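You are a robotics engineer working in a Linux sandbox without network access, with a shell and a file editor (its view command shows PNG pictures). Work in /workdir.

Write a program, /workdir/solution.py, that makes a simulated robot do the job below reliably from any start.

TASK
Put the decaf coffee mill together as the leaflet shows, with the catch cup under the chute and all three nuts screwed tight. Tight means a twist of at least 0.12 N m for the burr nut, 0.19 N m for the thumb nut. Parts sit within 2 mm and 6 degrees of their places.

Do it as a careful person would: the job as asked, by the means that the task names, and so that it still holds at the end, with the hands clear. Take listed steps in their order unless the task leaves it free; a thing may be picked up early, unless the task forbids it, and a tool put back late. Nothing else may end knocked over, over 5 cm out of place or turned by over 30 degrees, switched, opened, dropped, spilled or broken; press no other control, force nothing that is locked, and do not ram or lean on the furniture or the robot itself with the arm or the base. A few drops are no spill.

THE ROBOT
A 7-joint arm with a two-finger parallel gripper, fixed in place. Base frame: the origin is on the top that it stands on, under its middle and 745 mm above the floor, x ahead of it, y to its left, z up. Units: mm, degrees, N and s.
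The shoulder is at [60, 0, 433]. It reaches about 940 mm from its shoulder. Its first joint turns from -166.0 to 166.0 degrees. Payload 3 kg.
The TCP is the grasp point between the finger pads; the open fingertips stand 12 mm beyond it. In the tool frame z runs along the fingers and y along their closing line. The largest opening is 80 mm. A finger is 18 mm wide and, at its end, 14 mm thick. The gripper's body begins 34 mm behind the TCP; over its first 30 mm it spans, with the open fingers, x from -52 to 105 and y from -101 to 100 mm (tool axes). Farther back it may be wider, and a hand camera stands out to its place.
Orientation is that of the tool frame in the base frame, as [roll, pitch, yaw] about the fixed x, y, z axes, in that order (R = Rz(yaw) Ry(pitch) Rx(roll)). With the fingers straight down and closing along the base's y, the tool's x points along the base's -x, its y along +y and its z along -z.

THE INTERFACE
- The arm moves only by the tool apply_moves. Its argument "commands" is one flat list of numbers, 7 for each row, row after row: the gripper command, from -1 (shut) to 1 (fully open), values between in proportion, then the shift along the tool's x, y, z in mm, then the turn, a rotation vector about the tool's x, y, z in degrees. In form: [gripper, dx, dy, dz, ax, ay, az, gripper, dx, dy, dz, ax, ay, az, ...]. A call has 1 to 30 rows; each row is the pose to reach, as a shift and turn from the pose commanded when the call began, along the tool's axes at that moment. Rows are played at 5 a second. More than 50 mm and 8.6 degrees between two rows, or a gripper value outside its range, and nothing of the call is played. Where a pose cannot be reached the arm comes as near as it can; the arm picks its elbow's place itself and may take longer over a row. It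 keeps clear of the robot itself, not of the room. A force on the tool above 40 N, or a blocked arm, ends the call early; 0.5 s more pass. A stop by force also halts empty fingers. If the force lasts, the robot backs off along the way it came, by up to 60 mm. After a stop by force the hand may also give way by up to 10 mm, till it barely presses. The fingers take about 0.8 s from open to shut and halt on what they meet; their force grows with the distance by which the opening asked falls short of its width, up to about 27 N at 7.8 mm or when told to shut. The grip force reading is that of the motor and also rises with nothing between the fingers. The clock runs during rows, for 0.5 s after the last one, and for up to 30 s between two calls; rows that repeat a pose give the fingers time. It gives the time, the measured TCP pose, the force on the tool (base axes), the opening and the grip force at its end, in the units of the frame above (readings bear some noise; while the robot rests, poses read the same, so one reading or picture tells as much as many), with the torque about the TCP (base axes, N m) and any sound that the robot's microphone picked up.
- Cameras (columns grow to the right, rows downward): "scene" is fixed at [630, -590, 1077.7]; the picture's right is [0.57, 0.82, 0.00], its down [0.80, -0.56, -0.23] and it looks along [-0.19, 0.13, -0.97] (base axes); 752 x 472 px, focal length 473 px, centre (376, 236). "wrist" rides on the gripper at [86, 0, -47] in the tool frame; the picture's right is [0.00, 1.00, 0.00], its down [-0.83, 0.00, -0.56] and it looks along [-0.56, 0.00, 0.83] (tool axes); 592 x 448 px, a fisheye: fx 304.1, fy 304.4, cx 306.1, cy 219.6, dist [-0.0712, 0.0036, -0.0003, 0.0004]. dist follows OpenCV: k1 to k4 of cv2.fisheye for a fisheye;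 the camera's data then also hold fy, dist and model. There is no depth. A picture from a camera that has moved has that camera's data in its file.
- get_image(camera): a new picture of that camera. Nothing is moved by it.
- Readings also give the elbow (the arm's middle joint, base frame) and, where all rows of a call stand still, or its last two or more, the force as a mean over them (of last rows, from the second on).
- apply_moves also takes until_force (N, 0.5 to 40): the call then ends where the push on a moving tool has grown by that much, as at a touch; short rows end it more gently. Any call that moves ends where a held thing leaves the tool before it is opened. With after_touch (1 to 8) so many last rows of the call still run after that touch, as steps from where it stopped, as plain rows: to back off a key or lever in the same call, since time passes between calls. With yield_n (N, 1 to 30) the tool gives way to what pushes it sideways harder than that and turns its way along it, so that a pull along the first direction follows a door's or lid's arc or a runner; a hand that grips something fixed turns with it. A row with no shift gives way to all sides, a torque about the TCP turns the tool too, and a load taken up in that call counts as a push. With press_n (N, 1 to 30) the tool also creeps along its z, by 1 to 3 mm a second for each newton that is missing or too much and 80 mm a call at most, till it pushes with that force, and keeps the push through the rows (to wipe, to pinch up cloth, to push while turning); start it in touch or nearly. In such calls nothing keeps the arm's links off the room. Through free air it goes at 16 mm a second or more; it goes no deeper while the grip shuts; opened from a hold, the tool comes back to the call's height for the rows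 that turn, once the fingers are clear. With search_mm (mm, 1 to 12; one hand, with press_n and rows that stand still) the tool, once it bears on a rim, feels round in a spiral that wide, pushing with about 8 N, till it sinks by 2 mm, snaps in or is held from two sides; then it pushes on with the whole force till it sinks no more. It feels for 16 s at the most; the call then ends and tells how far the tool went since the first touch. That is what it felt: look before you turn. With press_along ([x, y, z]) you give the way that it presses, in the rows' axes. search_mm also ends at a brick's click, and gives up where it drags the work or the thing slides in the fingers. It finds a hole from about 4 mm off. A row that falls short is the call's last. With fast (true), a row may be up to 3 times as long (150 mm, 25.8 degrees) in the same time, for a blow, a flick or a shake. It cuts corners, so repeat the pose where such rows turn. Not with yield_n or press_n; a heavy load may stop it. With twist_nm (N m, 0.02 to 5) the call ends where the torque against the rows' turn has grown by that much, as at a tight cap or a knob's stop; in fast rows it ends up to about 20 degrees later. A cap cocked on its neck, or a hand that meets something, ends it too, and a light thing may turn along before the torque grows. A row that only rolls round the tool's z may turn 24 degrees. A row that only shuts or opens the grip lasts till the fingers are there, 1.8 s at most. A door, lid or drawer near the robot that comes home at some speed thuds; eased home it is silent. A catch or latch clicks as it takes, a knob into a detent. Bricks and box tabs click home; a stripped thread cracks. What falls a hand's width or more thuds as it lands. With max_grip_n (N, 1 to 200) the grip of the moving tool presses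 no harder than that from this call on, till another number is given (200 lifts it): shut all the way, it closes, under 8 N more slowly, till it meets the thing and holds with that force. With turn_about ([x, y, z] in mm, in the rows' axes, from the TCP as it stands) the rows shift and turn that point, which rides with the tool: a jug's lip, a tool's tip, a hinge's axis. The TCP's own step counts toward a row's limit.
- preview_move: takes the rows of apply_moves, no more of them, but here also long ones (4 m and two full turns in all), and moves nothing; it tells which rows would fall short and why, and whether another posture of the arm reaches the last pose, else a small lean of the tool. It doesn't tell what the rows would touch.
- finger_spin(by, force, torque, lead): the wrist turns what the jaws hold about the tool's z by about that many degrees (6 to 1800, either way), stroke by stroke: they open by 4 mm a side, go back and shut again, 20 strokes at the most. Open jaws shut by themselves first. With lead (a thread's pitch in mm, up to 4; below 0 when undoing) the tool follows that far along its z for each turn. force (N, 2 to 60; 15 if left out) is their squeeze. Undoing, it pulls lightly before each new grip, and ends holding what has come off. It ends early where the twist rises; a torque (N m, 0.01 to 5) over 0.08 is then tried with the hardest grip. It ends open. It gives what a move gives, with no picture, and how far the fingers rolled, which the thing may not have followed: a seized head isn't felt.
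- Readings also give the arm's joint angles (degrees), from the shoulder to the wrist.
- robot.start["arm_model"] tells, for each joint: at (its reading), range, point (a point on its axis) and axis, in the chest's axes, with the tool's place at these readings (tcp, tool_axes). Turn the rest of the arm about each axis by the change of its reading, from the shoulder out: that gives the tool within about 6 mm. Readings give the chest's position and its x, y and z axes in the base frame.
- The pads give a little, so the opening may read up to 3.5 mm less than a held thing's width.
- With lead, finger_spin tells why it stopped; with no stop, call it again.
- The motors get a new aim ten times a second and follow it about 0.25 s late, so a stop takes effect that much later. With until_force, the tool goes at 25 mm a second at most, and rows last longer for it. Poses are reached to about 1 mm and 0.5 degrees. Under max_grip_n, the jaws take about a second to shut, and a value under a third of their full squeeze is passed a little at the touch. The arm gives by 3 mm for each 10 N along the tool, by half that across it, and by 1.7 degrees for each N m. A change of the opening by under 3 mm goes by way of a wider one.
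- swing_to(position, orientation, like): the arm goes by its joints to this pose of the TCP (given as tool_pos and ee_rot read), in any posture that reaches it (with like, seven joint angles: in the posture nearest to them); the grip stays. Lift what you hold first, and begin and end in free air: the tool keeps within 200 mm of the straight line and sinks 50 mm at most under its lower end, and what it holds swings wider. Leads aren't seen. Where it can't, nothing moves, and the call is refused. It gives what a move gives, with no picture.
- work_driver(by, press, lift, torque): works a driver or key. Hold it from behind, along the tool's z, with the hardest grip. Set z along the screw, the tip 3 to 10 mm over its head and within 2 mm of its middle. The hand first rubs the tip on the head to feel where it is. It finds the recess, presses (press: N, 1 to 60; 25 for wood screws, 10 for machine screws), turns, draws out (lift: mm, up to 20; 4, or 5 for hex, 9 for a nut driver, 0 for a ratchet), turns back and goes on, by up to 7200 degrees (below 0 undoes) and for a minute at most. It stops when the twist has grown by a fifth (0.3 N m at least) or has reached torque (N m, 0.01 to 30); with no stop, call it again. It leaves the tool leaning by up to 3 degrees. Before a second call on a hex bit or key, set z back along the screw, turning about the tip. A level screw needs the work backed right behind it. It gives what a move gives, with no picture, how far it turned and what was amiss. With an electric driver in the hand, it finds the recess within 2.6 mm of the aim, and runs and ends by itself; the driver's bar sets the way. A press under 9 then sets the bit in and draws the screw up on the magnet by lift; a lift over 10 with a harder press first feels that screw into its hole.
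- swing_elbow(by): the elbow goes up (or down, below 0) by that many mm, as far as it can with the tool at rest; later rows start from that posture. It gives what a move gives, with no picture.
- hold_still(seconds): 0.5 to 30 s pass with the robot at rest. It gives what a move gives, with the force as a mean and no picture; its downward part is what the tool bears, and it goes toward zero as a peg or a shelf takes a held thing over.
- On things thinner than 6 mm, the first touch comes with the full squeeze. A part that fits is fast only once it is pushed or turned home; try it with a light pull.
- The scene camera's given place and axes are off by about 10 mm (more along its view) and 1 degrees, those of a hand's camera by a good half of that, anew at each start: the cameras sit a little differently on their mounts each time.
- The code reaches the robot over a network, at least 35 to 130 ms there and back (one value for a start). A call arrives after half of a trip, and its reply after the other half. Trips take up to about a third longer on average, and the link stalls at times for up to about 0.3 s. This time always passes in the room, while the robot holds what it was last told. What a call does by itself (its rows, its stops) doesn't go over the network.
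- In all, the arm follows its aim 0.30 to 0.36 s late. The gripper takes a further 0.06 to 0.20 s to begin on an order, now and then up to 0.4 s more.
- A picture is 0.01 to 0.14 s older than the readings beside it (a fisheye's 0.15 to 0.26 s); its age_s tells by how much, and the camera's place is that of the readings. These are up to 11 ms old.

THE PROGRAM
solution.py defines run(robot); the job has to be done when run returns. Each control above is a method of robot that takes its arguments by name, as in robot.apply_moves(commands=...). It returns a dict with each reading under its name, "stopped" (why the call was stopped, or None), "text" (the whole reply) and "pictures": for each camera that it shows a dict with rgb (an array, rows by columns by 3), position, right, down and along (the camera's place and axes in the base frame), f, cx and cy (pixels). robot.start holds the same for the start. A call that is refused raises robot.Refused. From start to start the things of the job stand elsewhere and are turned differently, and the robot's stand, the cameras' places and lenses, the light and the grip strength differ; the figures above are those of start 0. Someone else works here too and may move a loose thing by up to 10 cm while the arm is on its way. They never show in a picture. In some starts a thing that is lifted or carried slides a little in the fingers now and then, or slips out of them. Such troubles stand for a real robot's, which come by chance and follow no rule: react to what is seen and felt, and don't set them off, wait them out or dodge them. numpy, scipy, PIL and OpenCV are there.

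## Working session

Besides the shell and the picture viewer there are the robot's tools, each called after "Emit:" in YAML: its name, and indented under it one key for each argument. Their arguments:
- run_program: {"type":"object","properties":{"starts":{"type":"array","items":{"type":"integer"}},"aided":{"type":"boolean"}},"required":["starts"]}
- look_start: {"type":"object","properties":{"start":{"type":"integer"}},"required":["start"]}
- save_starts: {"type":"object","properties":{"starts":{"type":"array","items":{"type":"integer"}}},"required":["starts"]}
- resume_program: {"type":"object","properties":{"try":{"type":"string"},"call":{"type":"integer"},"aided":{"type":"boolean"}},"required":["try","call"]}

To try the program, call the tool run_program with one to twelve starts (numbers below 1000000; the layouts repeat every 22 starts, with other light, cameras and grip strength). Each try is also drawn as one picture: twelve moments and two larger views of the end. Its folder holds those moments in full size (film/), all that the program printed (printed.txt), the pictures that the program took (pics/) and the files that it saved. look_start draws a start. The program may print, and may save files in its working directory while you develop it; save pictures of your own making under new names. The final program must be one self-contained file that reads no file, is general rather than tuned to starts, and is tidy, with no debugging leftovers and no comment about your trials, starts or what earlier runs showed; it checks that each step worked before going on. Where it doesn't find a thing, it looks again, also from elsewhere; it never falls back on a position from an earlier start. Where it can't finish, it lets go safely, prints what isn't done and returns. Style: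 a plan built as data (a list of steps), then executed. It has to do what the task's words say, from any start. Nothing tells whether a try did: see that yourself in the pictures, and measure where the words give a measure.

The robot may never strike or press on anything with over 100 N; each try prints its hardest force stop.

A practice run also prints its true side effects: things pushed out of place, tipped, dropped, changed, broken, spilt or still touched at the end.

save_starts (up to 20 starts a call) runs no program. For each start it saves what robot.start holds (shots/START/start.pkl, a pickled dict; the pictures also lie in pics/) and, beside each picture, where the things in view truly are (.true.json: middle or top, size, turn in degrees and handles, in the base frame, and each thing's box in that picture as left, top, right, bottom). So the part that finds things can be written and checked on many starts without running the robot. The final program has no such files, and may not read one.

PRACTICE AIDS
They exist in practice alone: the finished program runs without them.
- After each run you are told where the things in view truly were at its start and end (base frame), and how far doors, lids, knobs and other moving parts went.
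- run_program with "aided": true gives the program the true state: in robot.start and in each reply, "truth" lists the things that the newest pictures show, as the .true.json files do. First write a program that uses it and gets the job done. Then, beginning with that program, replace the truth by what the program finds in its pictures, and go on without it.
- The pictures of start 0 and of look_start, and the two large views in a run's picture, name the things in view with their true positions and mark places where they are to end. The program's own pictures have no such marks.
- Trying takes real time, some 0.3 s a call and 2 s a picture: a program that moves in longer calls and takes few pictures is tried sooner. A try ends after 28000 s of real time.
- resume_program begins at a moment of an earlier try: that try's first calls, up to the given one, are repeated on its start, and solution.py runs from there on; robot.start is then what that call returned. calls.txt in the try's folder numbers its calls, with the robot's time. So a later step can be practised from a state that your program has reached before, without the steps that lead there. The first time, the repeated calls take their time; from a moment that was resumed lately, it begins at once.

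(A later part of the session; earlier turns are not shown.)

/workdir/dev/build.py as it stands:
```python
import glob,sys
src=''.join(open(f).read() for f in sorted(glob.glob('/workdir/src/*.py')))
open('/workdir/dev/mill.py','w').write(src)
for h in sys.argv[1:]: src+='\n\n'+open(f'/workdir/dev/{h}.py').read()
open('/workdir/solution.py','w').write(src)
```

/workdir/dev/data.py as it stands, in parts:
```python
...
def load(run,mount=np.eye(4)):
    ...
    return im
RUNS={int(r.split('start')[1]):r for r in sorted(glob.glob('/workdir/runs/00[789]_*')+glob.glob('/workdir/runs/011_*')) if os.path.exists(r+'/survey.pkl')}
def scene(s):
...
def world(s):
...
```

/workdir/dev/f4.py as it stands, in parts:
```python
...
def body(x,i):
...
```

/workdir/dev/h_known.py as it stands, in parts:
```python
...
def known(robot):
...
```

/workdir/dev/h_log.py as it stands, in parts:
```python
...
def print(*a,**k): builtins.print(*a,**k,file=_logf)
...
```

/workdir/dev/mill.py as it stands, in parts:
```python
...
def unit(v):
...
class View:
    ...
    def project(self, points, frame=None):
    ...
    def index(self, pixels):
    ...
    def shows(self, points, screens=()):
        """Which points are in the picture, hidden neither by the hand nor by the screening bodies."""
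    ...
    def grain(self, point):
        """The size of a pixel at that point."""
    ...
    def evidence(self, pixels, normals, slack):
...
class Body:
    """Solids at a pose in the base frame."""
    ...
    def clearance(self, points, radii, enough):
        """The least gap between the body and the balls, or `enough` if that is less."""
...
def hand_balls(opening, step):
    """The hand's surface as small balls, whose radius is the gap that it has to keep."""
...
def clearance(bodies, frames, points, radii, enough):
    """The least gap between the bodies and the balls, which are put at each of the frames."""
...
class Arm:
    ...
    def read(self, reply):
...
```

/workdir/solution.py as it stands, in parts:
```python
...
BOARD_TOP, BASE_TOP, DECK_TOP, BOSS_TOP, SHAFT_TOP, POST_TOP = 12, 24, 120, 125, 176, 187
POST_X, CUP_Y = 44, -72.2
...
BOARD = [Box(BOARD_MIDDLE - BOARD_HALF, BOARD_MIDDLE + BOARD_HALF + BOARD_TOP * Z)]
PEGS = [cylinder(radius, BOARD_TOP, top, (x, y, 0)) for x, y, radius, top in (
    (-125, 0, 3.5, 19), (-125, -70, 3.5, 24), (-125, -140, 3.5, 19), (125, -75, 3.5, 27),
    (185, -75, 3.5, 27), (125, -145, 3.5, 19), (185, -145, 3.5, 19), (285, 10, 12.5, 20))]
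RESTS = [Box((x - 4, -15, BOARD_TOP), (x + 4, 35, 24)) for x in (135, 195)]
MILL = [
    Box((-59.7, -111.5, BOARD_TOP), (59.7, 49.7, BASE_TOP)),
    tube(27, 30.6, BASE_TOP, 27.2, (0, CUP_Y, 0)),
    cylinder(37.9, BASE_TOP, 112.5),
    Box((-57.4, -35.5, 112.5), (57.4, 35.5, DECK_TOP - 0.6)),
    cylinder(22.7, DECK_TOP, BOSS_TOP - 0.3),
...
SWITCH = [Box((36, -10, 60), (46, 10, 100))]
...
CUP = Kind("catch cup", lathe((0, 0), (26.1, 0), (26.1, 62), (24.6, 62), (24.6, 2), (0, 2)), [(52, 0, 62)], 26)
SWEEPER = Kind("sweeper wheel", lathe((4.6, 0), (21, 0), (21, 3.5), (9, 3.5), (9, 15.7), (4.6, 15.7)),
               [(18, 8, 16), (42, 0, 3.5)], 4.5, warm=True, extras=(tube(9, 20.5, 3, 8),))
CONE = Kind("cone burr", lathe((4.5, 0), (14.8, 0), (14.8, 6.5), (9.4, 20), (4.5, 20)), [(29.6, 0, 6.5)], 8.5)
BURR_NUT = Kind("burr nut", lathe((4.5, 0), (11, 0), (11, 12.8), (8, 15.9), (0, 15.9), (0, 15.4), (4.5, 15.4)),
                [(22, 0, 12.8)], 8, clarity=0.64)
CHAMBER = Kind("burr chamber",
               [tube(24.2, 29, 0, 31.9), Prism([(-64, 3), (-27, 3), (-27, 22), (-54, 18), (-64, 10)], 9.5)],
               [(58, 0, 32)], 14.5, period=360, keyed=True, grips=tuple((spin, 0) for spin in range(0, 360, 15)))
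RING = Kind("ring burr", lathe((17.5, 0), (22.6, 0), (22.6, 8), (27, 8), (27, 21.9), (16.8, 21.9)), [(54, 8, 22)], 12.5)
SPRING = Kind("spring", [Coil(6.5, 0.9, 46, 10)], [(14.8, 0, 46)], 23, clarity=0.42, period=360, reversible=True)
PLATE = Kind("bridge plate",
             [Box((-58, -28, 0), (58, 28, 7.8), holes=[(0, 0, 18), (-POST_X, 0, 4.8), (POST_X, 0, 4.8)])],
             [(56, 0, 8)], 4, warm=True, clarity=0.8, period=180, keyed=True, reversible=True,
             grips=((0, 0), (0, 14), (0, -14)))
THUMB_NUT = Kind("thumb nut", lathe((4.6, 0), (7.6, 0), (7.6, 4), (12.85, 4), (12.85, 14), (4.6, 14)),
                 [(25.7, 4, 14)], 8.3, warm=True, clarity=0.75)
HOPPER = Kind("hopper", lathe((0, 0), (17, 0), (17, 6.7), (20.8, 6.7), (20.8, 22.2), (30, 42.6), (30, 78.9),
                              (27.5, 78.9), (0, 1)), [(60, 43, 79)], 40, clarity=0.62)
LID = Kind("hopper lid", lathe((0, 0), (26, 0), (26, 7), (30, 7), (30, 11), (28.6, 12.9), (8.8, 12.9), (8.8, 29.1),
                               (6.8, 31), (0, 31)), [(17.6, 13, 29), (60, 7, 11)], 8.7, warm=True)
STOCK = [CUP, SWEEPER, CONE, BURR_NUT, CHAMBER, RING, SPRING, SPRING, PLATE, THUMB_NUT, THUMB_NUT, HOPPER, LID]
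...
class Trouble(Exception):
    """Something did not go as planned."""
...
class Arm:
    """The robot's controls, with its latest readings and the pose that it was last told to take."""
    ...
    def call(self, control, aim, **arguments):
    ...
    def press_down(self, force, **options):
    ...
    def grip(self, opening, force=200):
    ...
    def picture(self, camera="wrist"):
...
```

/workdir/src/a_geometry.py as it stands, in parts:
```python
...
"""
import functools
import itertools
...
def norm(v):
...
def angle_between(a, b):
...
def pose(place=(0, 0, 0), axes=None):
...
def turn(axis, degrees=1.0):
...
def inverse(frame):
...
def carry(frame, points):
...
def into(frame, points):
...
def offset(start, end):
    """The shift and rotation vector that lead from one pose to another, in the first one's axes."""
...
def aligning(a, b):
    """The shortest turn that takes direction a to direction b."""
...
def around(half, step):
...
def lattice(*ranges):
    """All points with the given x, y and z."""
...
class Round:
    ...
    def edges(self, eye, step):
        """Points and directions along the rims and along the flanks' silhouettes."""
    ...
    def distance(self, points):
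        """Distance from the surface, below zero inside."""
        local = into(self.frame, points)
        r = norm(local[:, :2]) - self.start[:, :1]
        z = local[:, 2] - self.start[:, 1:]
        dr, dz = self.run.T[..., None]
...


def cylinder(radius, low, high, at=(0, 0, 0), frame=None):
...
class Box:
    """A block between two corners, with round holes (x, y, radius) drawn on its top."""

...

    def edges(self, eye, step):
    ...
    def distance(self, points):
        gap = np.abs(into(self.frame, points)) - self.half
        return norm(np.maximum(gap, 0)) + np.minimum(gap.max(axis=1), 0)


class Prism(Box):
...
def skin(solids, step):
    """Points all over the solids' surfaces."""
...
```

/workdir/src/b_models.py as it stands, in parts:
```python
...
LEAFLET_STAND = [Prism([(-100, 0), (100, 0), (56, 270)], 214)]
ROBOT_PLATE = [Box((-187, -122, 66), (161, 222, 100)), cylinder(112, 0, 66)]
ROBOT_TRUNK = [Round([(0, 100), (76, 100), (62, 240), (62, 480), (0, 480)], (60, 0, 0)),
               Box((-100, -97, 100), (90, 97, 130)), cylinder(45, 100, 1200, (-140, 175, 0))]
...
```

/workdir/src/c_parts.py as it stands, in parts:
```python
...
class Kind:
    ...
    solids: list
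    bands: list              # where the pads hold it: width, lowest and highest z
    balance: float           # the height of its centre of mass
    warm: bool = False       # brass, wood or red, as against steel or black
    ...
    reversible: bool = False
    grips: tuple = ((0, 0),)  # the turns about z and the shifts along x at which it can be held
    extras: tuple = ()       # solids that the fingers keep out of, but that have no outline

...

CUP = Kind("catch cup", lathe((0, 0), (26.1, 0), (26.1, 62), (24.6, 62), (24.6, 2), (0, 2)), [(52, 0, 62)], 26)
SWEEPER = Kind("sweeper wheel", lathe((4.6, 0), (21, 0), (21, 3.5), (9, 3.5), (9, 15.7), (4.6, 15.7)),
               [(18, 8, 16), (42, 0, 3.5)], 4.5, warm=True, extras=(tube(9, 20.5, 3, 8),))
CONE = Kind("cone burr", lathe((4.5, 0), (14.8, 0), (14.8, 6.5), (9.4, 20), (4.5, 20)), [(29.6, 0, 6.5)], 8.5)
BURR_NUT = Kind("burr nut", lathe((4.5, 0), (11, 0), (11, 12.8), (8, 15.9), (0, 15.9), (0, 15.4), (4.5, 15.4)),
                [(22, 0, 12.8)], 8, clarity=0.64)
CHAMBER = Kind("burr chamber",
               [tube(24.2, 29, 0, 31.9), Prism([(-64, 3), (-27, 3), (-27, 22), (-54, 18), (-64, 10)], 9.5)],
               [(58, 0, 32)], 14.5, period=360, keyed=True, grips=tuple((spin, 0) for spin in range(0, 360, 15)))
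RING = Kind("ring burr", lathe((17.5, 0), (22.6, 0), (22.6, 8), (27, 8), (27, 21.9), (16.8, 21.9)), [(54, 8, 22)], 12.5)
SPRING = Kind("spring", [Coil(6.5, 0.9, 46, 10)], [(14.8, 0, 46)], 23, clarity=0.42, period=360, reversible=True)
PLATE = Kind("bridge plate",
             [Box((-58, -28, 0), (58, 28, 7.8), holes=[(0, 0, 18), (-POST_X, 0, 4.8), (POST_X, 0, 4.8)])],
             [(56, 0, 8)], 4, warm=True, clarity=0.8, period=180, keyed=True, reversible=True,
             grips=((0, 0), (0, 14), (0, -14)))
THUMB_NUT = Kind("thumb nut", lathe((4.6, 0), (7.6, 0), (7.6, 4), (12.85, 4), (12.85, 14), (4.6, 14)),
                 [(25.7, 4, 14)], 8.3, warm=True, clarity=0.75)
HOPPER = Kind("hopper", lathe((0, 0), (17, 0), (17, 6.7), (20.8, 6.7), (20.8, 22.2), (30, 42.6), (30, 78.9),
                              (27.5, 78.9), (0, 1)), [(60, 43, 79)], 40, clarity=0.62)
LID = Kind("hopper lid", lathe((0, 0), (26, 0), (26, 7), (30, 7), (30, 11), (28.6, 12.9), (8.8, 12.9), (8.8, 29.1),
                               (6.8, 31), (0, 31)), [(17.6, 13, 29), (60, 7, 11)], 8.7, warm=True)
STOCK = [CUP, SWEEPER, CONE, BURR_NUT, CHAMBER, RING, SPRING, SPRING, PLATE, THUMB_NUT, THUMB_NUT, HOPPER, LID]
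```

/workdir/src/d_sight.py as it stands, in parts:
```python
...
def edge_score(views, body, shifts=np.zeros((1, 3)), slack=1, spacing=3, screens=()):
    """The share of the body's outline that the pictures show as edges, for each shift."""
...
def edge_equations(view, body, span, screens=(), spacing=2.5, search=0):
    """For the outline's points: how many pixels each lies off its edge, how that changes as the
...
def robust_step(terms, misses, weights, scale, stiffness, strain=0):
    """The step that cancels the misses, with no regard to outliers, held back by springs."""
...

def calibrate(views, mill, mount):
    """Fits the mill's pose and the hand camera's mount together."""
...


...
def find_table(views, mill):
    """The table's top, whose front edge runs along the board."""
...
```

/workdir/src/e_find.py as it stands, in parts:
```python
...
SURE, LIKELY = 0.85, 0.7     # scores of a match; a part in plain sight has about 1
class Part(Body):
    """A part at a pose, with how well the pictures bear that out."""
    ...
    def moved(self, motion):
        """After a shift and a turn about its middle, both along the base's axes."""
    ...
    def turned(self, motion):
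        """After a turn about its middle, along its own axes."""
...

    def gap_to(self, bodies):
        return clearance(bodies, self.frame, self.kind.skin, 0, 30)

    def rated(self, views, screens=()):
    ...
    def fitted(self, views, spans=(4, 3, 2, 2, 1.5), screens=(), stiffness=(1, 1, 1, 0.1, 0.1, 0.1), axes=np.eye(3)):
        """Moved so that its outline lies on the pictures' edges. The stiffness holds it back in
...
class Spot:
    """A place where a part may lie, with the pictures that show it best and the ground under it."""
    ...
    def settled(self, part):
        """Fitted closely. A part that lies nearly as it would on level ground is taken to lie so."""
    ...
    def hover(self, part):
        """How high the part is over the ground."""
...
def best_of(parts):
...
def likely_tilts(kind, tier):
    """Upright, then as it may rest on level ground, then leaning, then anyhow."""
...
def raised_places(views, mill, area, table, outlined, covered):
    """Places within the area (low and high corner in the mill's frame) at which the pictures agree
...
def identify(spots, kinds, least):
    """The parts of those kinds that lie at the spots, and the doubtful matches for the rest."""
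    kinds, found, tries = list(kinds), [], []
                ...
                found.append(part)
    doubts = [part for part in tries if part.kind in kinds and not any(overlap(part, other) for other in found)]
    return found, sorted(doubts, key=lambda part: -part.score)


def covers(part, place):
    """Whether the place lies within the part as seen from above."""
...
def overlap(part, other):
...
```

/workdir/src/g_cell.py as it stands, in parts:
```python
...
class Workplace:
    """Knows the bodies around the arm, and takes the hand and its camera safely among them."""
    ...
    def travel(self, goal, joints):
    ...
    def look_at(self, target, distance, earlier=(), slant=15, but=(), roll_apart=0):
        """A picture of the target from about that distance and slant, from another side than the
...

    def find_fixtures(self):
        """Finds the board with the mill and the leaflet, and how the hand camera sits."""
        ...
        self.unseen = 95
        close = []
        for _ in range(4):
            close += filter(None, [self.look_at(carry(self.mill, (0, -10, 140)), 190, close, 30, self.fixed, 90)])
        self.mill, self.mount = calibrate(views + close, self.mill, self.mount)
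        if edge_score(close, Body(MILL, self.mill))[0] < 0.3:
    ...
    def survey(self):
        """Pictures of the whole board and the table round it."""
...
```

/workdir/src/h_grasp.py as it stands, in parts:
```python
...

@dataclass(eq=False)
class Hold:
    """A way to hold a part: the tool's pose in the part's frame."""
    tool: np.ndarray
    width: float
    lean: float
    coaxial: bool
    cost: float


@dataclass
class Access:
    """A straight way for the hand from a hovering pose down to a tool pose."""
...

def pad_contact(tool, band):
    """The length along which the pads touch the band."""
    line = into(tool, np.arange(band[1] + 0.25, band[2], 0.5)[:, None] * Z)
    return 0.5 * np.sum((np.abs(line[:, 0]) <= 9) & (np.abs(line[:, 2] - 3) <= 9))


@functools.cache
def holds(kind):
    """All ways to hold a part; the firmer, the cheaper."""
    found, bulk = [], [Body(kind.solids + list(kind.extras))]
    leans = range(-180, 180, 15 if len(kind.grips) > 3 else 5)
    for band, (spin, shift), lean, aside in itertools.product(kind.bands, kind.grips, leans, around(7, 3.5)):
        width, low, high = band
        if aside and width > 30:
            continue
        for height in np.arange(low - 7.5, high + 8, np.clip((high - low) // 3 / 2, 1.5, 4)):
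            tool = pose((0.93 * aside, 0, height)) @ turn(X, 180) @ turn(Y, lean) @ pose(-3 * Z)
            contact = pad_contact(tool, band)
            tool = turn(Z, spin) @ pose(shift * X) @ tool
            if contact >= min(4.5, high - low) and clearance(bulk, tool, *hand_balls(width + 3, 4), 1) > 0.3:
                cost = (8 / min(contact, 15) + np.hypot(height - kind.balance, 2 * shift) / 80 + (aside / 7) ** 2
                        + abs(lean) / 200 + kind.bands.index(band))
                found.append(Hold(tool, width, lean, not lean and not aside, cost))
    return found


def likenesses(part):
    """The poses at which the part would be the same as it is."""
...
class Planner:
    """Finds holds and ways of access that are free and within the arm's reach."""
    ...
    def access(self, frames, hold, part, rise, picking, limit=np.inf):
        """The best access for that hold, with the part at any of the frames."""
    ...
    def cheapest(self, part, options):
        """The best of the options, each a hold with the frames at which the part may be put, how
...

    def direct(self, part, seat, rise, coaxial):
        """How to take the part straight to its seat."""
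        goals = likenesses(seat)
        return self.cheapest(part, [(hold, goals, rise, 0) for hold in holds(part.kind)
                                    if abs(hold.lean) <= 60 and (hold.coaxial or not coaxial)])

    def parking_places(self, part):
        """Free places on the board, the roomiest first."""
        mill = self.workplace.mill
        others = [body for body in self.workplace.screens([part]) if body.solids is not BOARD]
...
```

View /workdir/v/a.png

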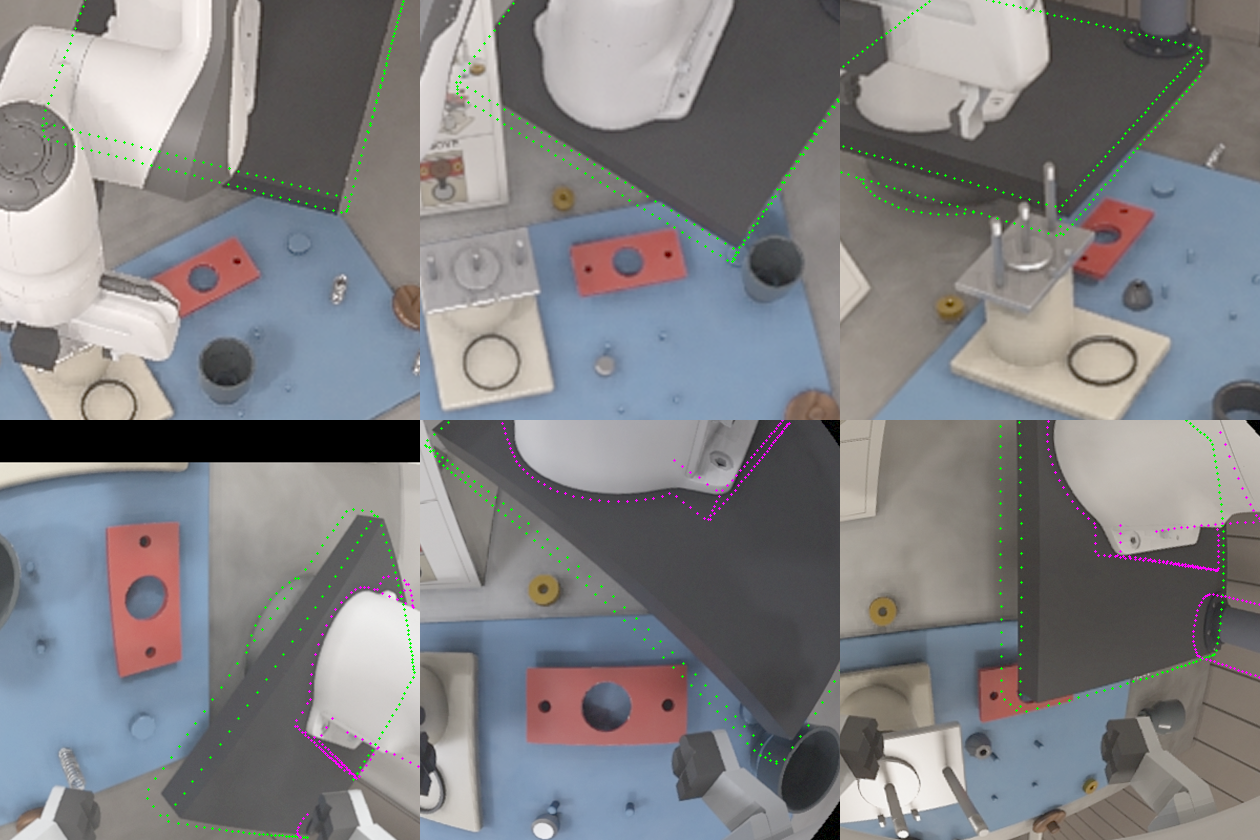

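```bash
cd /workdir/dev; cat > m7.py <<'EOF'
from data import *
def fit(s):
    W=world(s); d=pickle.load(open(RUNS[s]+'/survey.pkl','rb')); vs=load(RUNS[s],d['mount'])
    scr=[W.trunk,W.fixed[3],W.fixed[4]]
    def line(p0,p1,ax,ra,rz):
        pts=np.linspace(p0,p1,60); al=unit(np.subtract(p1,p0)); S=np.zeros((len(ra),len(rz))); N=0
        sh=(ra[:,None,None]*ax+rz[None,:,None]*Z).reshape(-1,3)
        for v in vs:
            ok=v.shows(pts+sh.mean(0),scr)&(v.grain(pts+sh.mean(0))<1.3)
            if ok.sum()<10: continue
            p=pts[ok]+sh.mean(0); px=v.project(p); n=unit(v.project(p+.1*al)-px)[:,::-1]*(1,-1)
            S+=v.evidence(v.project(pts[ok]+sh[:,None]),n,0).reshape(S.shape); N+=ok.sum()
        S/=max(N,1); pk=(S==ndimage.maximum_filter(S,9))&(S>0.15); i,j=np.nonzero(pk); o=np.argsort(-S[pk])[:3]
        return ' '.join(f'({ra[i[k]]:.1f},{rz[j[k]]:.1f}:{S[i[k],j[k]]:.2f})' for k in o)
    rz=np.arange(55,115,.5)
    print(s,'front',line((0,-100,0),(0,200,0),X,np.arange(125,175,.5),rz),'| left',line((-100,0,0),(130,0,0),Y,np.arange(200,240,.5),rz),'| right',line((-100,0,0),(130,0,0),Y,np.arange(-140,-100,.5),rz),flush=True)
from multiprocessing import Pool
with Pool(2) as p: p.map(fit,[0,2,3,5,7,8,14,15,16,18,19,21],1)
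EOF
timeout 560 python3 m7.py
```

```text
0 front (147.0,68.0:0.53) (147.0,101.0:0.49) (152.0,80.0:0.46) | left (203.5,111.5:0.63) (230.0,92.0:0.63) (238.0,86.0:0.62) | right (-129.5,66.5:0.55) (-129.5,100.5:0.48) (-133.0,83.0:0.41)
2 front (147.0,67.5:0.63) (148.0,102.5:0.37) (167.5,86.5:0.24) | left (215.5,101.5:0.76) (219.0,73.5:0.52) (226.5,86.0:0.50) | right (-130.0,102.0:0.80) (-122.0,111.0:0.51) (-136.5,95.0:0.50)
3 front (146.5,67.0:0.59) (147.5,102.0:0.39) (158.0,77.5:0.25) | left (215.5,102.0:0.48) (219.5,80.0:0.44) (213.5,62.0:0.41) | right (-112.5,114.5:0.61) (-120.5,108.0:0.50) (-139.5,95.0:0.21)
5 front (147.0,67.5:0.61) (147.0,101.5:0.40) (142.0,55.0:0.34) | left (216.0,102.0:0.72) (231.0,88.0:0.53) (210.0,107.5:0.43) | right (-130.0,101.0:0.80) (-134.0,86.5:0.59) (-133.0,90.0:0.58)
7 front (147.5,68.5:0.64) (147.5,102.0:0.42) (157.5,93.0:0.28) | left (215.5,102.0:0.53) (218.5,88.5:0.41) (221.5,74.5:0.37) | right 
8 front (147.0,67.5:0.55) (147.0,101.5:0.48) (156.5,110.0:0.28) | left (215.5,64.0:0.49) (215.0,60.5:0.49) (216.0,67.0:0.49) | right 
14 front (147.5,67.5:0.59) (156.0,108.0:0.52) (137.0,58.0:0.50) | left (233.0,90.5:0.80) (210.0,104.5:0.76) (221.5,97.5:0.76) | right (-130.5,67.0:0.57) (-124.0,56.0:0.56) (-131.0,102.0:0.56)
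15 front (148.5,103.5:0.52) (148.0,69.5:0.46) (155.5,77.0:0.26) | left (216.0,69.0:0.53) (230.5,78.5:0.47) (215.5,102.5:0.43) | right 
16 front (147.5,101.5:0.69) (149.5,72.5:0.51) (157.5,89.0:0.45) | left (214.5,62.0:0.53) (215.5,66.0:0.53) (213.0,57.0:0.51) | right (-124.0,106.0:0.72) (-124.0,106.5:0.72) (-118.5,110.5:0.71)
18 front (146.5,68.0:0.60) (147.0,102.5:0.54) (156.0,114.5:0.32) | left (216.0,102.5:0.49) (216.5,69.5:0.35) (220.5,97.0:0.31) | right 
19 front (147.5,67.5:0.63) (147.5,101.5:0.44) (157.0,110.5:0.22) | left (221.0,91.0:0.59) (217.0,102.5:0.57) (227.0,74.5:0.40) | right (-110.0,113.0:0.87) (-116.0,109.0:0.86) (-139.5,94.0:0.85)
21 front (147.5,68.5:0.77) (155.5,92.0:0.52) (153.0,85.0:0.51) | left  | right (-131.0,67.5:0.75) (-130.5,99.5:0.63) (-134.5,85.5:0.47)
```

```bash
cd /workdir && python3 - <<'EOF'
s=open('src/b_models.py').read()
s=s.replace('Box((-187, -122, 66), (161, 222, 100)), cylinder(112, 0, 66)','Box((-187, -130.5, 67.5), (147.5, 216, 102)), cylinder(105, 0, 67.5)').replace('(76, 100), (62, 240)','(73, 100), (62, 240)')
open('src/b_models.py','w').write(s)
s=open('src/a_geometry.py').read()
s=s.replace('''        return norm(np.maximum(gap, 0)) + np.minimum(gap.max(axis=1), 0)

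''','''        gap = norm(np.maximum(gap, 0)) + np.minimum(gap.max(axis=1), 0)
        for x, y, r in self.holes:
            gap = np.maximum(gap, r - norm(local[:, :2] - (x, y)))
        return gap

''').replace('''        gap = np.abs(into(self.frame, points)) - self.half
''','''        local = into(self.frame, points)
        gap = np.abs(local) - self.half
''').replace('with round holes (x, y, radius) drawn on its top.','with round holes (x, y, radius) along z.')
open('src/a_geometry.py','w').write(s)
s=open('src/c_parts.py').read()
s=s.replace('''@dataclass(eq=False)
class Kind:''','''@dataclass
class Band:
    """Where the pads can hold a part: how wide it is there, and between which heights."""
    width: float
    low: float
    high: float
    spins: tuple = (0,)      # the hand's turns about the part's z
    shifts: tuple = (0,)     # and its shifts along the part's x


@dataclass(eq=False)
class Kind:''').replace('    bands: list              # where the pads hold it: width, lowest and highest z\n','    bands: list              # the best one first\n')
s=s.replace("    grips: tuple = ((0, 0),)  # the turns about z and the shifts along x at which it can be held\n","")
for a,b in [('[(52, 0, 62)]','[Band(52, 0, 62)]'),('[(18, 8, 16), (42, 0, 3.5)]','[Band(18, 8, 16), Band(42, 0, 3.5)]'),('[(29.6, 0, 6.5)]','[Band(29.6, 0, 6.5)]'),
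 ('[(22, 0, 12.8)]','[Band(22, 0, 12.8)]'),('[(58, 0, 32)], 14.5, period=360, keyed=True, grips=tuple((spin, 0) for spin in range(0, 360, 15)))','[Band(58, 0, 32, spins=tuple(range(0, 360, 15)))], 14.5, period=360, keyed=True)'),
 ('[(54, 8, 22)]','[Band(54, 8, 22)]'),('[(14.8, 0, 46)]','[Band(14.8, 0, 46)]'),('[(25.7, 4, 14)]','[Band(25.7, 4, 14)]'),('[(60, 43, 79)]','[Band(60, 43, 79)]'),
 ('[(17.6, 13, 29), (60, 7, 11)]','[Band(17.6, 13, 29), Band(60, 7, 11)]'),
 ('''[(56, 0, 8)], 4, warm=True, clarity=0.8, period=180, keyed=True, reversible=True,
             grips=((0, 0), (0, 14), (0, -14)))''','''[Band(56, 0, 8, shifts=(0, 14, -14, 30, -30, 46, -46)), Band(42.4, 0, 8, spins=(90,), shifts=(36.8, -36.8))],
             4, warm=True, clarity=0.8, period=180, keyed=True, reversible=True)''')]:
    assert a in s,a; s=s.replace(a,b)
open('src/c_parts.py','w').write(s)
s=open('src/h_grasp.py').read()
i=s.index('def pad_contact'); j=s.index('def likenesses')
s=s[:i]+'''def pad_contact(tool, band):
    """The length along which the pads touch the band."""
    line = into(tool, np.arange(band.low + 0.25, band.high, 0.5)[:, None] * Z)
    return 0.5 * np.sum((np.abs(line[:, 0]) <= 9) & (np.abs(line[:, 2] - 3) <= 9))


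@functools.cache
def holds(kind):
    """All ways to hold a part; the firmer, the cheaper."""
    found, bulk = [], [Body(kind.solids + list(kind.extras))]
    for rank, band in enumerate(kind.bands):
        span = band.high - band.low
        leans = around(90 if kind.reversible else 180, 15 if len(band.spins) > 1 else 5)
        asides = around(7, 3.5) if band.width < 30 else [0]
        heights = np.arange(band.low - 7.5, band.high + 8, np.clip(span // 3 / 2, 1.5, 4))
        for spin, shift, lean, aside, height in itertools.product(band.spins, band.shifts, leans, asides, heights):
            tool = pose((0.93 * aside, 0, height)) @ turn(X, 180) @ turn(Y, lean) @ pose(-3 * Z)
            contact = pad_contact(tool, band)
            tool = pose(shift * X) @ turn(Z, spin) @ tool
            if contact >= min(4.5, span) and clearance(bulk, tool, *hand_balls(band.width + 3, 4), 1) > 0.3:
                cost = (8 / min(contact, 15) + np.hypot(height - kind.balance, 2 * shift) / 80 + (aside / 7) ** 2
                        + abs(lean) / 200 + rank)
                found.append(Hold(tool, band.width, lean, not lean and not aside, cost))
    return found


'''+s[j:]
open('src/h_grasp.py','w').write(s)
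EOF
python3 dev/build.py; cd dev; timeout 570 python3 g1.py "[8,2,3,18,19,21,15,5]" 4
```

```text
[731, 948, 3839, 4063, 2387, 916, 2197, 2126, 4689, 360, 1452] 13.923702955245972
2: [burr chamber 0 15s] [ring burr 0 16s] [bridge plate 0 park(40/1.4,40)->0/0 h0/1.6 pick0/0.0 put0/0.5 11s] 95s
8: [cone burr 0 park(-25/0.6,-25)->0/0 h0/1.6 pick0/0.0 put0/1.6 j5=-0,160 26s] [burr chamber 0 27s] [spring 0 17s] [bridge plate 0 NONE 5s] [thumb nut 0 NONE 4s] [thumb nut 0 NONE 4s] 145s
3: [spring 90 h-50/1.9 pick40/0.8 put-50/2.9 j5=4,129 5s] [bridge plate 0 15s] 74s
18: [cone burr 0 park(30/1.2,30)->0/0 h0/1.6 pick0/0.0 put0/0.2 18s] [spring 89 NONE 2s] [bridge plate 0 park(25/0.6,25)->0/0 h0/1.3 pick0/0.0 put0/0.4 11s] [thumb nut 0 NONE 11s] [thumb nut 0 NONE 11s] [hopper lid 16 22s] 118s
19: [ring burr 17 NOROUTE NOROUTE h15/0.8 pick3/0.8 put15/0.6 30s] [thumb nut 0 NOROUTE NOROUTE park(20/1.0,20)->0/0 h0/0.8 pick0/0.0 put0/0.5 17s] 101s
15: [cone burr 0 park(-25/0.3,-25)->0/0 h0/1.6 pick0/0.0 put0/0.0 21s] [thumb nut 0 NONE 6s] [thumb nut 0 NONE 6s] [hopper 76 h-60/1.1 pick12/2.9 put-60/1.8 8s] 88s
21: [burr nut 0 park(-10/1.7,-10)->0/0 h0/0.7 pick0/0.0 put0/0.2 12s] [bridge plate 0 NOROUTE h0/1.0 pick0/0.1 put0/0.2 7s] [thumb nut 58 NOROUTE park(38/1.5,-20)->0/0 h0/0.8 pick0/0.0 put0/0.5 23s] [hopper 76 h-50/1.1 pick21/3.8 put-50/1.2 10s] 102s
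5: [catch cup 90 park(5/0.0,5)->90/90 h-50/1.0 pick40/1.1 put-50/1.3 4s] [thumb nut 180 park(-30/0.4,50)->100/90 park(-5/0.0,-5)->90/90 park(-20/0.3,50)->20/0 h0/0.8 pick0/0.0 put0/0.5 32s] 88s
```

```bash
cd /workdir && python3 - <<'EOF'
s=open('src/d_sight.py').read()
s=s.replace('''def calibrate(views''','''def level_shift(view, body, screens):
    """The level shift that puts the body's outline on the picture's edges."""
    shift = np.zeros(3)
    for span in (4, 3, 2, 1.5):
        _, slopes, misses, weights = edge_equations(view, Body(body.solids, pose(shift) @ body.frame), span, screens)
        shift[:2] += robust_step(slopes[:, :2], misses, weights, 0.25 * span, np.array([30, 30]), shift[:2])
    return shift


def calibrate(views''')
open('src/d_sight.py','w').write(s)

s=open('src/g_cell.py').read()
s=s.replace('''    def find_fixtures(self):''','''    def look_round(self, target, distance, count, slant, but=(), roll_apart=0):
        """Pictures of the target from several sides."""
        views = []
        for _ in range(count):
            views += filter(None, [self.look_at(target, distance, views, slant, but, roll_apart)])
        return views

    def find_fixtures(self):''')
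s=s.replace('''        close = []
        for _ in range(4):
            close += filter(None, [self.look_at(carry(self.mill, (0, -10, 140)), 190, close, 30, self.fixed, 90)])
''','''        close = self.look_round(carry(self.mill, (0, -10, 140)), 190, 4, 30, self.fixed, 90)
''')
s+='''

class Finder:
    """Keeps track of the loose parts."""

    def __init__(self, workplace):
        self.workplace = workplace
        self.table = None

    def take_stock(self):
        views = self.workplace.find_fixtures() + self.workplace.survey()
        self.table = find_table(views, self.workplace.mill)
        self.search(views, self.workplace.mill[:3, 3], 520)

    def missing(self):
        kinds = list(STOCK)
        for part in self.workplace.loose + self.workplace.built:
            kinds.remove(part.kind)
        return kinds

    def search(self, views, centre, half):
        """Looks for the missing parts round a place, and closely at whatever else stands there."""
        workplace, mill = self.workplace, self.workplace.mill
        x, y, _ = into(mill, centre)
        area = (x - half, max(y - half, into(mill, self.table.frame[:3, 3])[1]), 6), (x + half, min(y + half, 300), 96)
        covered = [body for body in workplace.screens() if body.frame is not mill] + [Body(MILL[2:] + SWITCH, mill)]
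        places = raised_places(views, mill, area, self.table, [Body(BOARD + PEGS + RESTS + MILL[:2], mill)], covered)
        spots = [Spot(place, views, workplace.screens()) for place in places[:len(self.missing()) + 5]]
        workplace.loose += identify(spots, self.missing(), SURE)
        for spot in spots:
            if self.missing() and not any(covers(part, spot.place) for part in workplace.loose):
                close = Spot(spot.place, workplace.look_round(spot.place, 170, 3, 30), workplace.screens())
                workplace.loose += identify([close], self.missing(), LIKELY)

    def examine(self, part):
        """Looks closely at a loose part and returns it as it lies now, or None if it is gone."""
        workplace, kind = self.workplace, part.kind
        views = workplace.look_round(part.middle, 120 + kind.reach, 3, 35, [part])
        workplace.loose.remove(part)
        spot = Spot(part.middle, views, workplace.screens())
        if not spot.views:
            return None
        tries = [spot.settled(part), spot.settled(part.turned(turn(X, 180)))]
        for tier in range(3):
            if best_of(tries).score < SURE or not best_of(tries).rests_level():
                tries.append(spot.search(kind, likely_tilts(kind, tier), 16))
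        found = best_of(tries)
        if found.score < LIKELY:
            return None
        workplace.loose.insert(0, found)
        return found

    def find(self, kind, last_seen=None):
        """A loose part of that kind, freshly examined. If it is gone, it is looked for near where
        it was last seen, and then everywhere."""
        workplace = self.workplace
        for wide in (False, True, True, None):
            for part in [part for part in workplace.loose if part.kind is kind]:
                found, last_seen = self.examine(part), part.middle
                if found is not None:
                    return found
            if wide:
                self.recount()
            elif wide is not None and last_seen is not None:
                centre = last_seen * (1, 1, 0) + 25 * Z
                self.search(workplace.look_round(centre, 250, 4, 25), centre, 150)
        raise Trouble(f"the {kind.name} was not found")

    def recount(self):
        """Looks everywhere anew, and forgets the parts that are no longer where they were."""
        workplace = self.workplace
        views = workplace.survey() + workplace.look_round(carry(workplace.mill, (0, 0, 40)), 330, 4, 35, workplace.screens())
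        for part in list(workplace.loose):
            spot = Spot(part.middle, views, workplace.screens([part]))
            if spot.views and spot.settled(part).score < LIKELY:
                workplace.loose.remove(part)
        self.search(views, workplace.mill[:3, 3], 620)
'''
open('src/g_cell.py','w').write(s)

s=open('src/e_find.py').read()
s=s.replace('''    def gap_to(self''','''    def rests_level(self):
        """Whether it lies as it would on level ground."""
        return min(abs(self.tilt - rest) for rest in self.kind.rests) < 1

    def gap_to(self''')
s=s.replace('''    doubts = [part for part in tries if part.kind in kinds and not any(overlap(part, other) for other in found)]
    return found, sorted(doubts, key=lambda part: -part.score)
''','''    return found
''').replace('"""The parts of those kinds that lie at the spots, and the doubtful matches for the rest."""','"""The parts of those kinds that lie at the spots."""')
open('src/e_find.py','w').write(s)
EOF
cat > src/j_plan.py <<'EOF'


# ---------------------------------------------------------------------------------------------
# The plan
# ---------------------------------------------------------------------------------------------

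@dataclass
class Step:
    """One part to put on. Places and heights are in the mill's frame."""
    words: str
    kind: Kind
    seat: tuple          # where the middle of its underside belongs
    entry: float         # the height from which its underside is let down slowly
    thread: float = 0    # for a nut: how far it is screwed down
    twist: float = 0     # and how tight it has to be, in N m


PLAN = [
    Step("set the catch cup into its ring", CUP, (0, CUP_Y, 27), 30),
    Step("slide the sweeper wheel onto the shaft", SWEEPER, (0, 0, 126), SHAFT_TOP),
    Step("slide the cone burr onto the shaft", CONE, (0, 0, 142), SHAFT_TOP),
    Step("screw the burr nut onto the shaft", BURR_NUT, (0, 0, 162.2), SHAFT_TOP, thread=8, twist=0.12),
    Step("set the burr chamber on, its chute over the cup", CHAMBER, (0, 0, DECK_TOP), 178),
    Step("set the ring burr into the chamber", RING, (0, 0, 144), 178),
    Step("slide a spring onto the left post", SPRING, (-POST_X, 0, DECK_TOP), POST_TOP),
    Step("slide a spring onto the right post", SPRING, (POST_X, 0, DECK_TOP), POST_TOP),
    Step("slide the bridge plate onto both posts", PLATE, (0, 0, 166), POST_TOP),
    Step("screw a thumb nut onto the left post", THUMB_NUT, (-POST_X, 0, 174), POST_TOP, thread=8, twist=0.19),
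    Step("screw a thumb nut onto the right post", THUMB_NUT, (POST_X, 0, 174), POST_TOP, thread=8, twist=0.19),
    Step("set the hopper into the bridge plate", HOPPER, (0, 0, 167.3), 188),
    Step("put the lid on the hopper", LID, (0, 0, 239.2), 247),
]


def run(robot):
    assembler, to_do = Assembler(robot), list(PLAN)
    try:
        assembler.finder.take_stock()
        while to_do:
            assembler.carry_out(to_do[0])
            print("Done:", to_do.pop(0).words)
    except Trouble as trouble:
        print("Stopped:", trouble)
    assembler.withdraw()
    for step in to_do:
        print("Not done:", step.words)
EOF
cat > src/i_hands.py <<'EOF'


# ---------------------------------------------------------------------------------------------
# Handling the parts
# ---------------------------------------------------------------------------------------------

class Assembler:
    """Carries out the steps, and checks each by touch and sight."""

    ATTEMPTS = 12
    HOVER = 18           # the height over its entry at which a part is looked at
    SQUEEZE, TOUCH, PUSH = 26, 5, 8                  # N
    PITCH, TWIST_RESERVE = 1.25, 0.08                # mm a turn, N m

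    def __init__(self, robot):
        self.workplace = Workplace(robot)
        self.arm, self.finder, self.planner = self.workplace.arm, Finder(self.workplace), Planner(self.workplace)
        self.lost_at = None

    def carry_out(self, step):
        seat = Part(step.kind, self.workplace.mill @ pose(step.seat))
        for _ in range(self.ATTEMPTS):
            part = self.finder.find(step.kind, self.lost_at)
            way = self.planner.direct(part, seat, step.entry - step.seat[2] + self.HOVER, step.twist > 0)
            try:
                if way is None:
                    self.rearrange(part)
                    continue
                hold, pick, put = way
                self.take(part, hold, pick)
                self.put_on(step, seat, hold, put)
                self.check(step, seat)
                return
            except Trouble as trouble:
                print("Trying again:", trouble)
                self.recover()
        raise Trouble(f"the {step.kind.name} could not be put on")

    def rearrange(self, part):
        """Sets the part down where it can be taken better."""
        way = self.planner.by_parking(part)
        if way is None:
            raise Trouble(f"the {part.kind.name} can't be taken")
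        hold, pick, put = way
        self.take(part, hold, pick)
        self.set_down(put)

    def take(self, part, hold, pick):
        workplace, arm, name = self.workplace, self.arm, part.kind.name
        arm.grip(pick.opening)
        workplace.travel(pick.hover, pick.joints)
        seen = part.fitted([workplace.view()], screens=workplace.screens([part]), stiffness=(30, 30, 1e5, 1e5, 1e5, 30))
        if seen.score < 0.5 * part.score:
            raise Trouble(f"the {name} is no longer where it was")
        shift = pose(seen.middle - part.middle)
        arm.line(shift @ pick.tool, 4, until_force=self.TOUCH)
        if arm.stopped and norm(offset(arm.tool, shift @ pick.tool)[:3]) > 2:
            arm.line(pick.hover)
            raise Trouble(f"the hand met something over the {name}")
        arm.grip(0, self.SQUEEZE)
        if abs(arm.opening - hold.width + 1) > 3.5:
            arm.grip(pick.opening)
            arm.line(pick.hover)
            raise Trouble(f"the fingers missed the {name}")
        workplace.loose.remove(part)
        held = inverse(arm.tool) @ seen.frame
        workplace.load = Part(part.kind, pose(-(held @ hold.tool)[1, 3] * Y) @ held)
        arm.line(shift @ pick.hover, 8)
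        self.look_in_hand()

    def look_in_hand(self):
        """Finds how the part sits in the fingers now, and returns the picture."""
        workplace, kind = self.workplace, self.workplace.load.kind
        view = workplace.view()
        if self.arm.opening < 5:
            raise Trouble(f"the {kind.name} slipped out of the fingers")
        tool = self.arm.tool
        expected = Part(kind, tool @ workplace.load.frame)
        firm = expected.fitted([view], (2, 1.5, 1.5), stiffness=(1e4, 300, 300, 1e5, 1e5, 100), axes=tool[:3, :3])
        shifts = lattice(around(4, 2), [0], around(12, 0.75)).reshape(-1, 3) @ tool[:3, :3].T
        tries = []
        for lean in around(24, 8):
            leaning = Part(kind, tool @ turn(Y, lean) @ workplace.load.frame)
            scores = edge_score([view], leaning, shifts, 2) - norm(shifts) / 200
            tries.append(leaning.moved(pose(shifts[scores.argmax()])).fitted(
                [view], stiffness=(3, 100, 3, 1e4, 0.3, 3), axes=tool[:3, :3]))
        slid = best_of(tries)
        workplace.load = Part(kind, inverse(tool) @ (slid if slid.score > firm.score + 0.08 else firm).frame)
        return view

    def put_on(self, step, seat, hold, put):
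        workplace, arm, name = self.workplace, self.arm, step.kind.name
        workplace.travel(put.hover, put.joints)
        for _ in range(3):
            view = self.look_in_hand()
            held = workplace.load.frame
            goal = put.tool @ held
            if angle_between(goal[:3, 2], Z) > (3 if step.twist else 8) or step.twist and abs(held[0, 3]) > 2:
                raise Trouble(f"the {name} sits askew in the fingers")
            shift = level_shift(view, Body(MILL, workplace.mill), workplace.built + [Part(step.kind, arm.tool @ held)])
            goal = pose(seat.frame[:3, 3] + shift + step.thread * Z) @ aligning(goal[:3, 2], Z) @ pose(axes=goal[:3, :3])
            if self.let_down(goal @ inverse(held), step.entry - step.seat[2] - step.thread):
                break
            arm.rise(put.hover[2, 3] - arm.aim[2, 3])
        else:
            raise Trouble(f"the {name} does not go down to its seat")
        workplace.load = None
        try:
            if step.twist:
                self.screw(step)
            else:
                arm.grip(put.opening)
        finally:
            self.lost_at = seat.middle
            arm.rise(put.hover[2, 3] - arm.aim[2, 3])

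    def let_down(self, goal, depth):
        """Lowers the tool to the goal, feeling for the way where the part bears on a rim. Tells
        whether it got there."""
        arm = self.arm
        arm.line(pose((depth + 3) * Z) @ goal, 4, until_force=self.TOUCH)
        for feel in (True, True, False):
            arm.line(pose((goal[2, 3] - 4 - arm.aim[2, 3]) * Z) @ arm.aim, 2, until_force=self.TOUCH)
            if arm.tool[2, 3] - goal[2, 3] < 2.2 or arm.opening < 5:
                return True
            if feel:
                arm.press_down(self.PUSH, search_mm=4)
                arm.rise(0.3 * max(arm.force[2], 0))
        return False

    def screw(self, step):
        for _ in range(6):
            self.arm.spin(900, self.PITCH, step.twist + self.TWIST_RESERVE)
            if self.arm.stopped and "torque asked" in self.arm.stopped:
                return
        raise Trouble(f"the {step.kind.name} does not get tight")

    def check(self, step, seat):
        """Looks whether the part sits at its seat."""
        workplace = self.workplace
        views = [workplace.view()]
        shifts = np.arange(-2, step.entry - step.seat[2] + 3, 0.5)[:, None] * Z
        for _ in range(2):
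            scores = edge_score(views, seat, shifts, screens=workplace.screens()) - norm(shifts) / 500
            seen = seat.moved(pose(shifts[scores.argmax()])).fitted(
                views, screens=workplace.screens(), stiffness=(100, 100, 3, 30, 30, 3))
            if seen.score > 0.45 and norm(seen.middle - seat.middle) < 2 and seen.tilt < 4:
                workplace.built.append(seat)
                return
            workplace.loose.append(seat)
            views = workplace.look_round(seat.middle, 160, 3, 40, workplace.screens())
            workplace.loose.remove(seat)
        workplace.loose.insert(0, seen)
        raise Trouble(f"the {step.kind.name} does not sit at its place")

    def set_down(self, put):
        workplace, arm = self.workplace, self.arm
        workplace.travel(put.hover, put.joints)
        self.look_in_hand()
        arm.line(pose(15 * Z) @ put.tool, 5, until_force=3)
        if not arm.stopped:
            arm.line(pose(-6 * Z) @ put.tool, 1, until_force=3)
        part = Part(workplace.load.kind, arm.tool @ workplace.load.frame)
        arm.grip(put.opening)
        workplace.load = None
        workplace.loose.insert(0, part)
        arm.line(put.hover, 5)

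    def recover(self):
        """Empties the hand: what it still holds is set down on the board."""
        workplace, arm = self.workplace, self.arm
        while workplace.load is not None and arm.opening >= 5:
            try:
                self.set_down(self.planner.parking(Part(workplace.load.kind, arm.tool @ workplace.load.frame), arm.tool, arm.opening))
            except Trouble:
                if arm.opening >= 5:
                    raise
        if workplace.load is not None:
            workplace.load, self.lost_at = None, arm.tool[:3, 3]
            arm.grip(60)

    def withdraw(self):
        """Lets go of what the hand holds, and takes the hand clear of the work."""
        with contextlib.suppress(Trouble):
            self.recover()
            if self.workplace.mill is not None:
                self.workplace.look_at(carry(self.workplace.mill, (0, -40, 150)), 330, slant=30, but=self.workplace.screens())
EOF
python3 - <<'EOF'
s=open('/workdir/src/h_grasp.py').read()
s+='''
    def parking(self, part, tool, width):
        """The access for setting down the part that the tool holds."""
        hold = Hold(inverse(part.frame) @ tool, width, 0, False, 0)
        for _, frames, rise, _ in self.parkings(part.kind, hold, self.parking_places(part)):
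            put = self.access(frames, hold, part, rise, False)
            if put:
                return put
        raise Trouble(f"there is no room to set the {part.kind.name} down")
'''
s=s.replace('''        goals = likenesses(seat)
        return self.cheapest(part, [(hold, goals, rise, 0) for hold in holds(part.kind)
                                    if abs(hold.lean) <= 60 and (hold.coaxial or not coaxial)])
''','''        goals = likenesses(seat)
        usable = [hold for hold in holds(part.kind) if abs(hold.lean) <= 60 and (hold.coaxial or not screwed)]
        if screwed:
            obstacles = self.workplace.obstacles([part])
            usable = [hold for hold in usable if clearance(obstacles, goals @ hold.tool, *hand_balls(hold.width + 9, 4), 2) > 1]
        return self.cheapest(part, [(hold, goals, rise, 0) for hold in usable])
''').replace('def direct(self, part, seat, rise, coaxial):\n        """How to take the part straight to its seat."""','def direct(self, part, seat, rise, screwed):\n        """How to take the part straight to its seat. A nut needs room for the hand to turn there."""')
open('/workdir/src/h_grasp.py','w').write(s)
s=open('/workdir/src/a_geometry.py').read()
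s=s.replace('import functools','import contextlib\nimport functools')
open('/workdir/src/a_geometry.py','w').write(s)
EOF
cat > dev/h_trace.py <<'EOF'
_truth=[]
_pic=Arm.picture
_npic=[0]
def _picture(self,camera='wrist'):
    self.call("hold_still", self.aim, seconds=0.5); r=self.robot.get_image(camera=camera)
    _truth[:]=r.get('truth') or []; _npic[0]+=1
    return r['pictures'][camera]
Arm.picture=_picture
def _c(p): return carry(p.frame,(p.kind.skin.min(0)+p.kind.skin.max(0))/2)
def _vs(p):
    if p is None: return 'None'
    o=f'{p.kind.name} {_c(p).round(1)} tilt {p.tilt:.1f} sc {p.score:.2f} pic{_npic[0]}'
    T=[t for t in _truth if t['name']==p.kind.name]
    if T:
        t=min(T,key=lambda t:norm(t['centre']-_c(p))); o+=f" TRUE d={(t['centre']-_c(p)).round(1)} tilt {t['tilt']}"
    return o
def _wrap(cls,name,after=None,before=None):
    f=getattr(cls,name)
    def g(self,*a,**k):
        b=before(self,*a) if before else None; t=time.process_time()
        r=f(self,*a,**k)
        if after: print(f' {name} ({time.process_time()-t:.0f}s):',after(self,r,b,*a))
        return r
    setattr(cls,name,g)
def _lean(T): return int(round(90-angle_between(T[:3,0],Z)))
def _plan(s,r,b,*a):
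    if r is None: return None
    h,p,q=r[-3:]; return f'hold lean {h.lean} at {h.tool[:3,3]} c{h.cost:.1f} pick lean {_lean(p.tool)} c{p.cost:.1f} o{p.opening} put lean {_lean(q.tool)} c{q.cost:.1f}'
def _inhand(s,r,b):
    l=s.workplace.load; p=Part(l.kind,s.arm.tool@l.frame).rated([r])
    return f'moved {(l.middle-b.middle).round(1)} turned {offset(pose(axes=b.frame[:3,:3].T),pose(axes=l.frame[:3,:3].T))[3:].round(1)} '+_vs(p)
_wrap(Finder,'examine',lambda s,r,b,p:_vs(r))
_wrap(Finder,'search',lambda s,r,b,*a:[(p.kind.name,round(p.score,2),round(p.tilt)) for p in s.workplace.loose if p not in b]+['missing',[k.name for k in s.missing()]],lambda s,*a:list(s.workplace.loose))
_wrap(Planner,'direct',_plan); _wrap(Planner,'by_parking',_plan)
_wrap(Assembler,'look_in_hand',_inhand,lambda s:s.workplace.load)
_states=[]
def _begin(s,st):
    W=s.workplace; print('==',st.words,f'cpu {time.process_time():.0f}')
    _states.append(dict(t=s.arm.text.split()[1],mill=W.mill,mount=W.mount,leaflet=W.fixed[4].frame,table=s.finder.table.frame,loose=[(STOCK.index(p.kind),p.frame,p.score) for p in W.loose],n=len(W.built),joints=s.arm.joints,tool=s.arm.tool))
    pickle.dump(_states,open('states.pkl','wb'))
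_wrap(Assembler,'carry_out',None,_begin)
_fit=Part.fitted
def _fitted(self,*a,**k):
    r=_fit(self,*a,**k)
    import sys
    if sys._getframe(1).f_code.co_name in('check','take'): print('  ',sys._getframe(1).f_code.co_name,(r.middle-self.middle).round(1),'z',r.frame[2,3].round(1),_vs(r))
    return r
Part.fitted=_fitted
_p0=print
def print(*a,**k):
    if a and a[0] in('Trying again:','Stopped:','Not done:'): builtins.print(*a)
    _p0(*a,**k)
EOF
cat > dev/h_quick.py <<'EOF'
def _stock(self):
    W=known(self.workplace.arm.robot); w=self.workplace
    w.mill,w.mount,w.unseen,w.fixed,w.loose=W.mill,W.mount,W.unseen,W.fixed,W.loose
    self.table=Body([Box((-900,0,-30),(900,800,0))],w.mill@pose((0,-270,0)))
Finder.take_stock=_stock
EOF
python3 dev/build.py h_log h_trace h_known h_quick; python3 -c "import ast;ast.parse(open('solution.py').read())"
```

```text
(no output)
```

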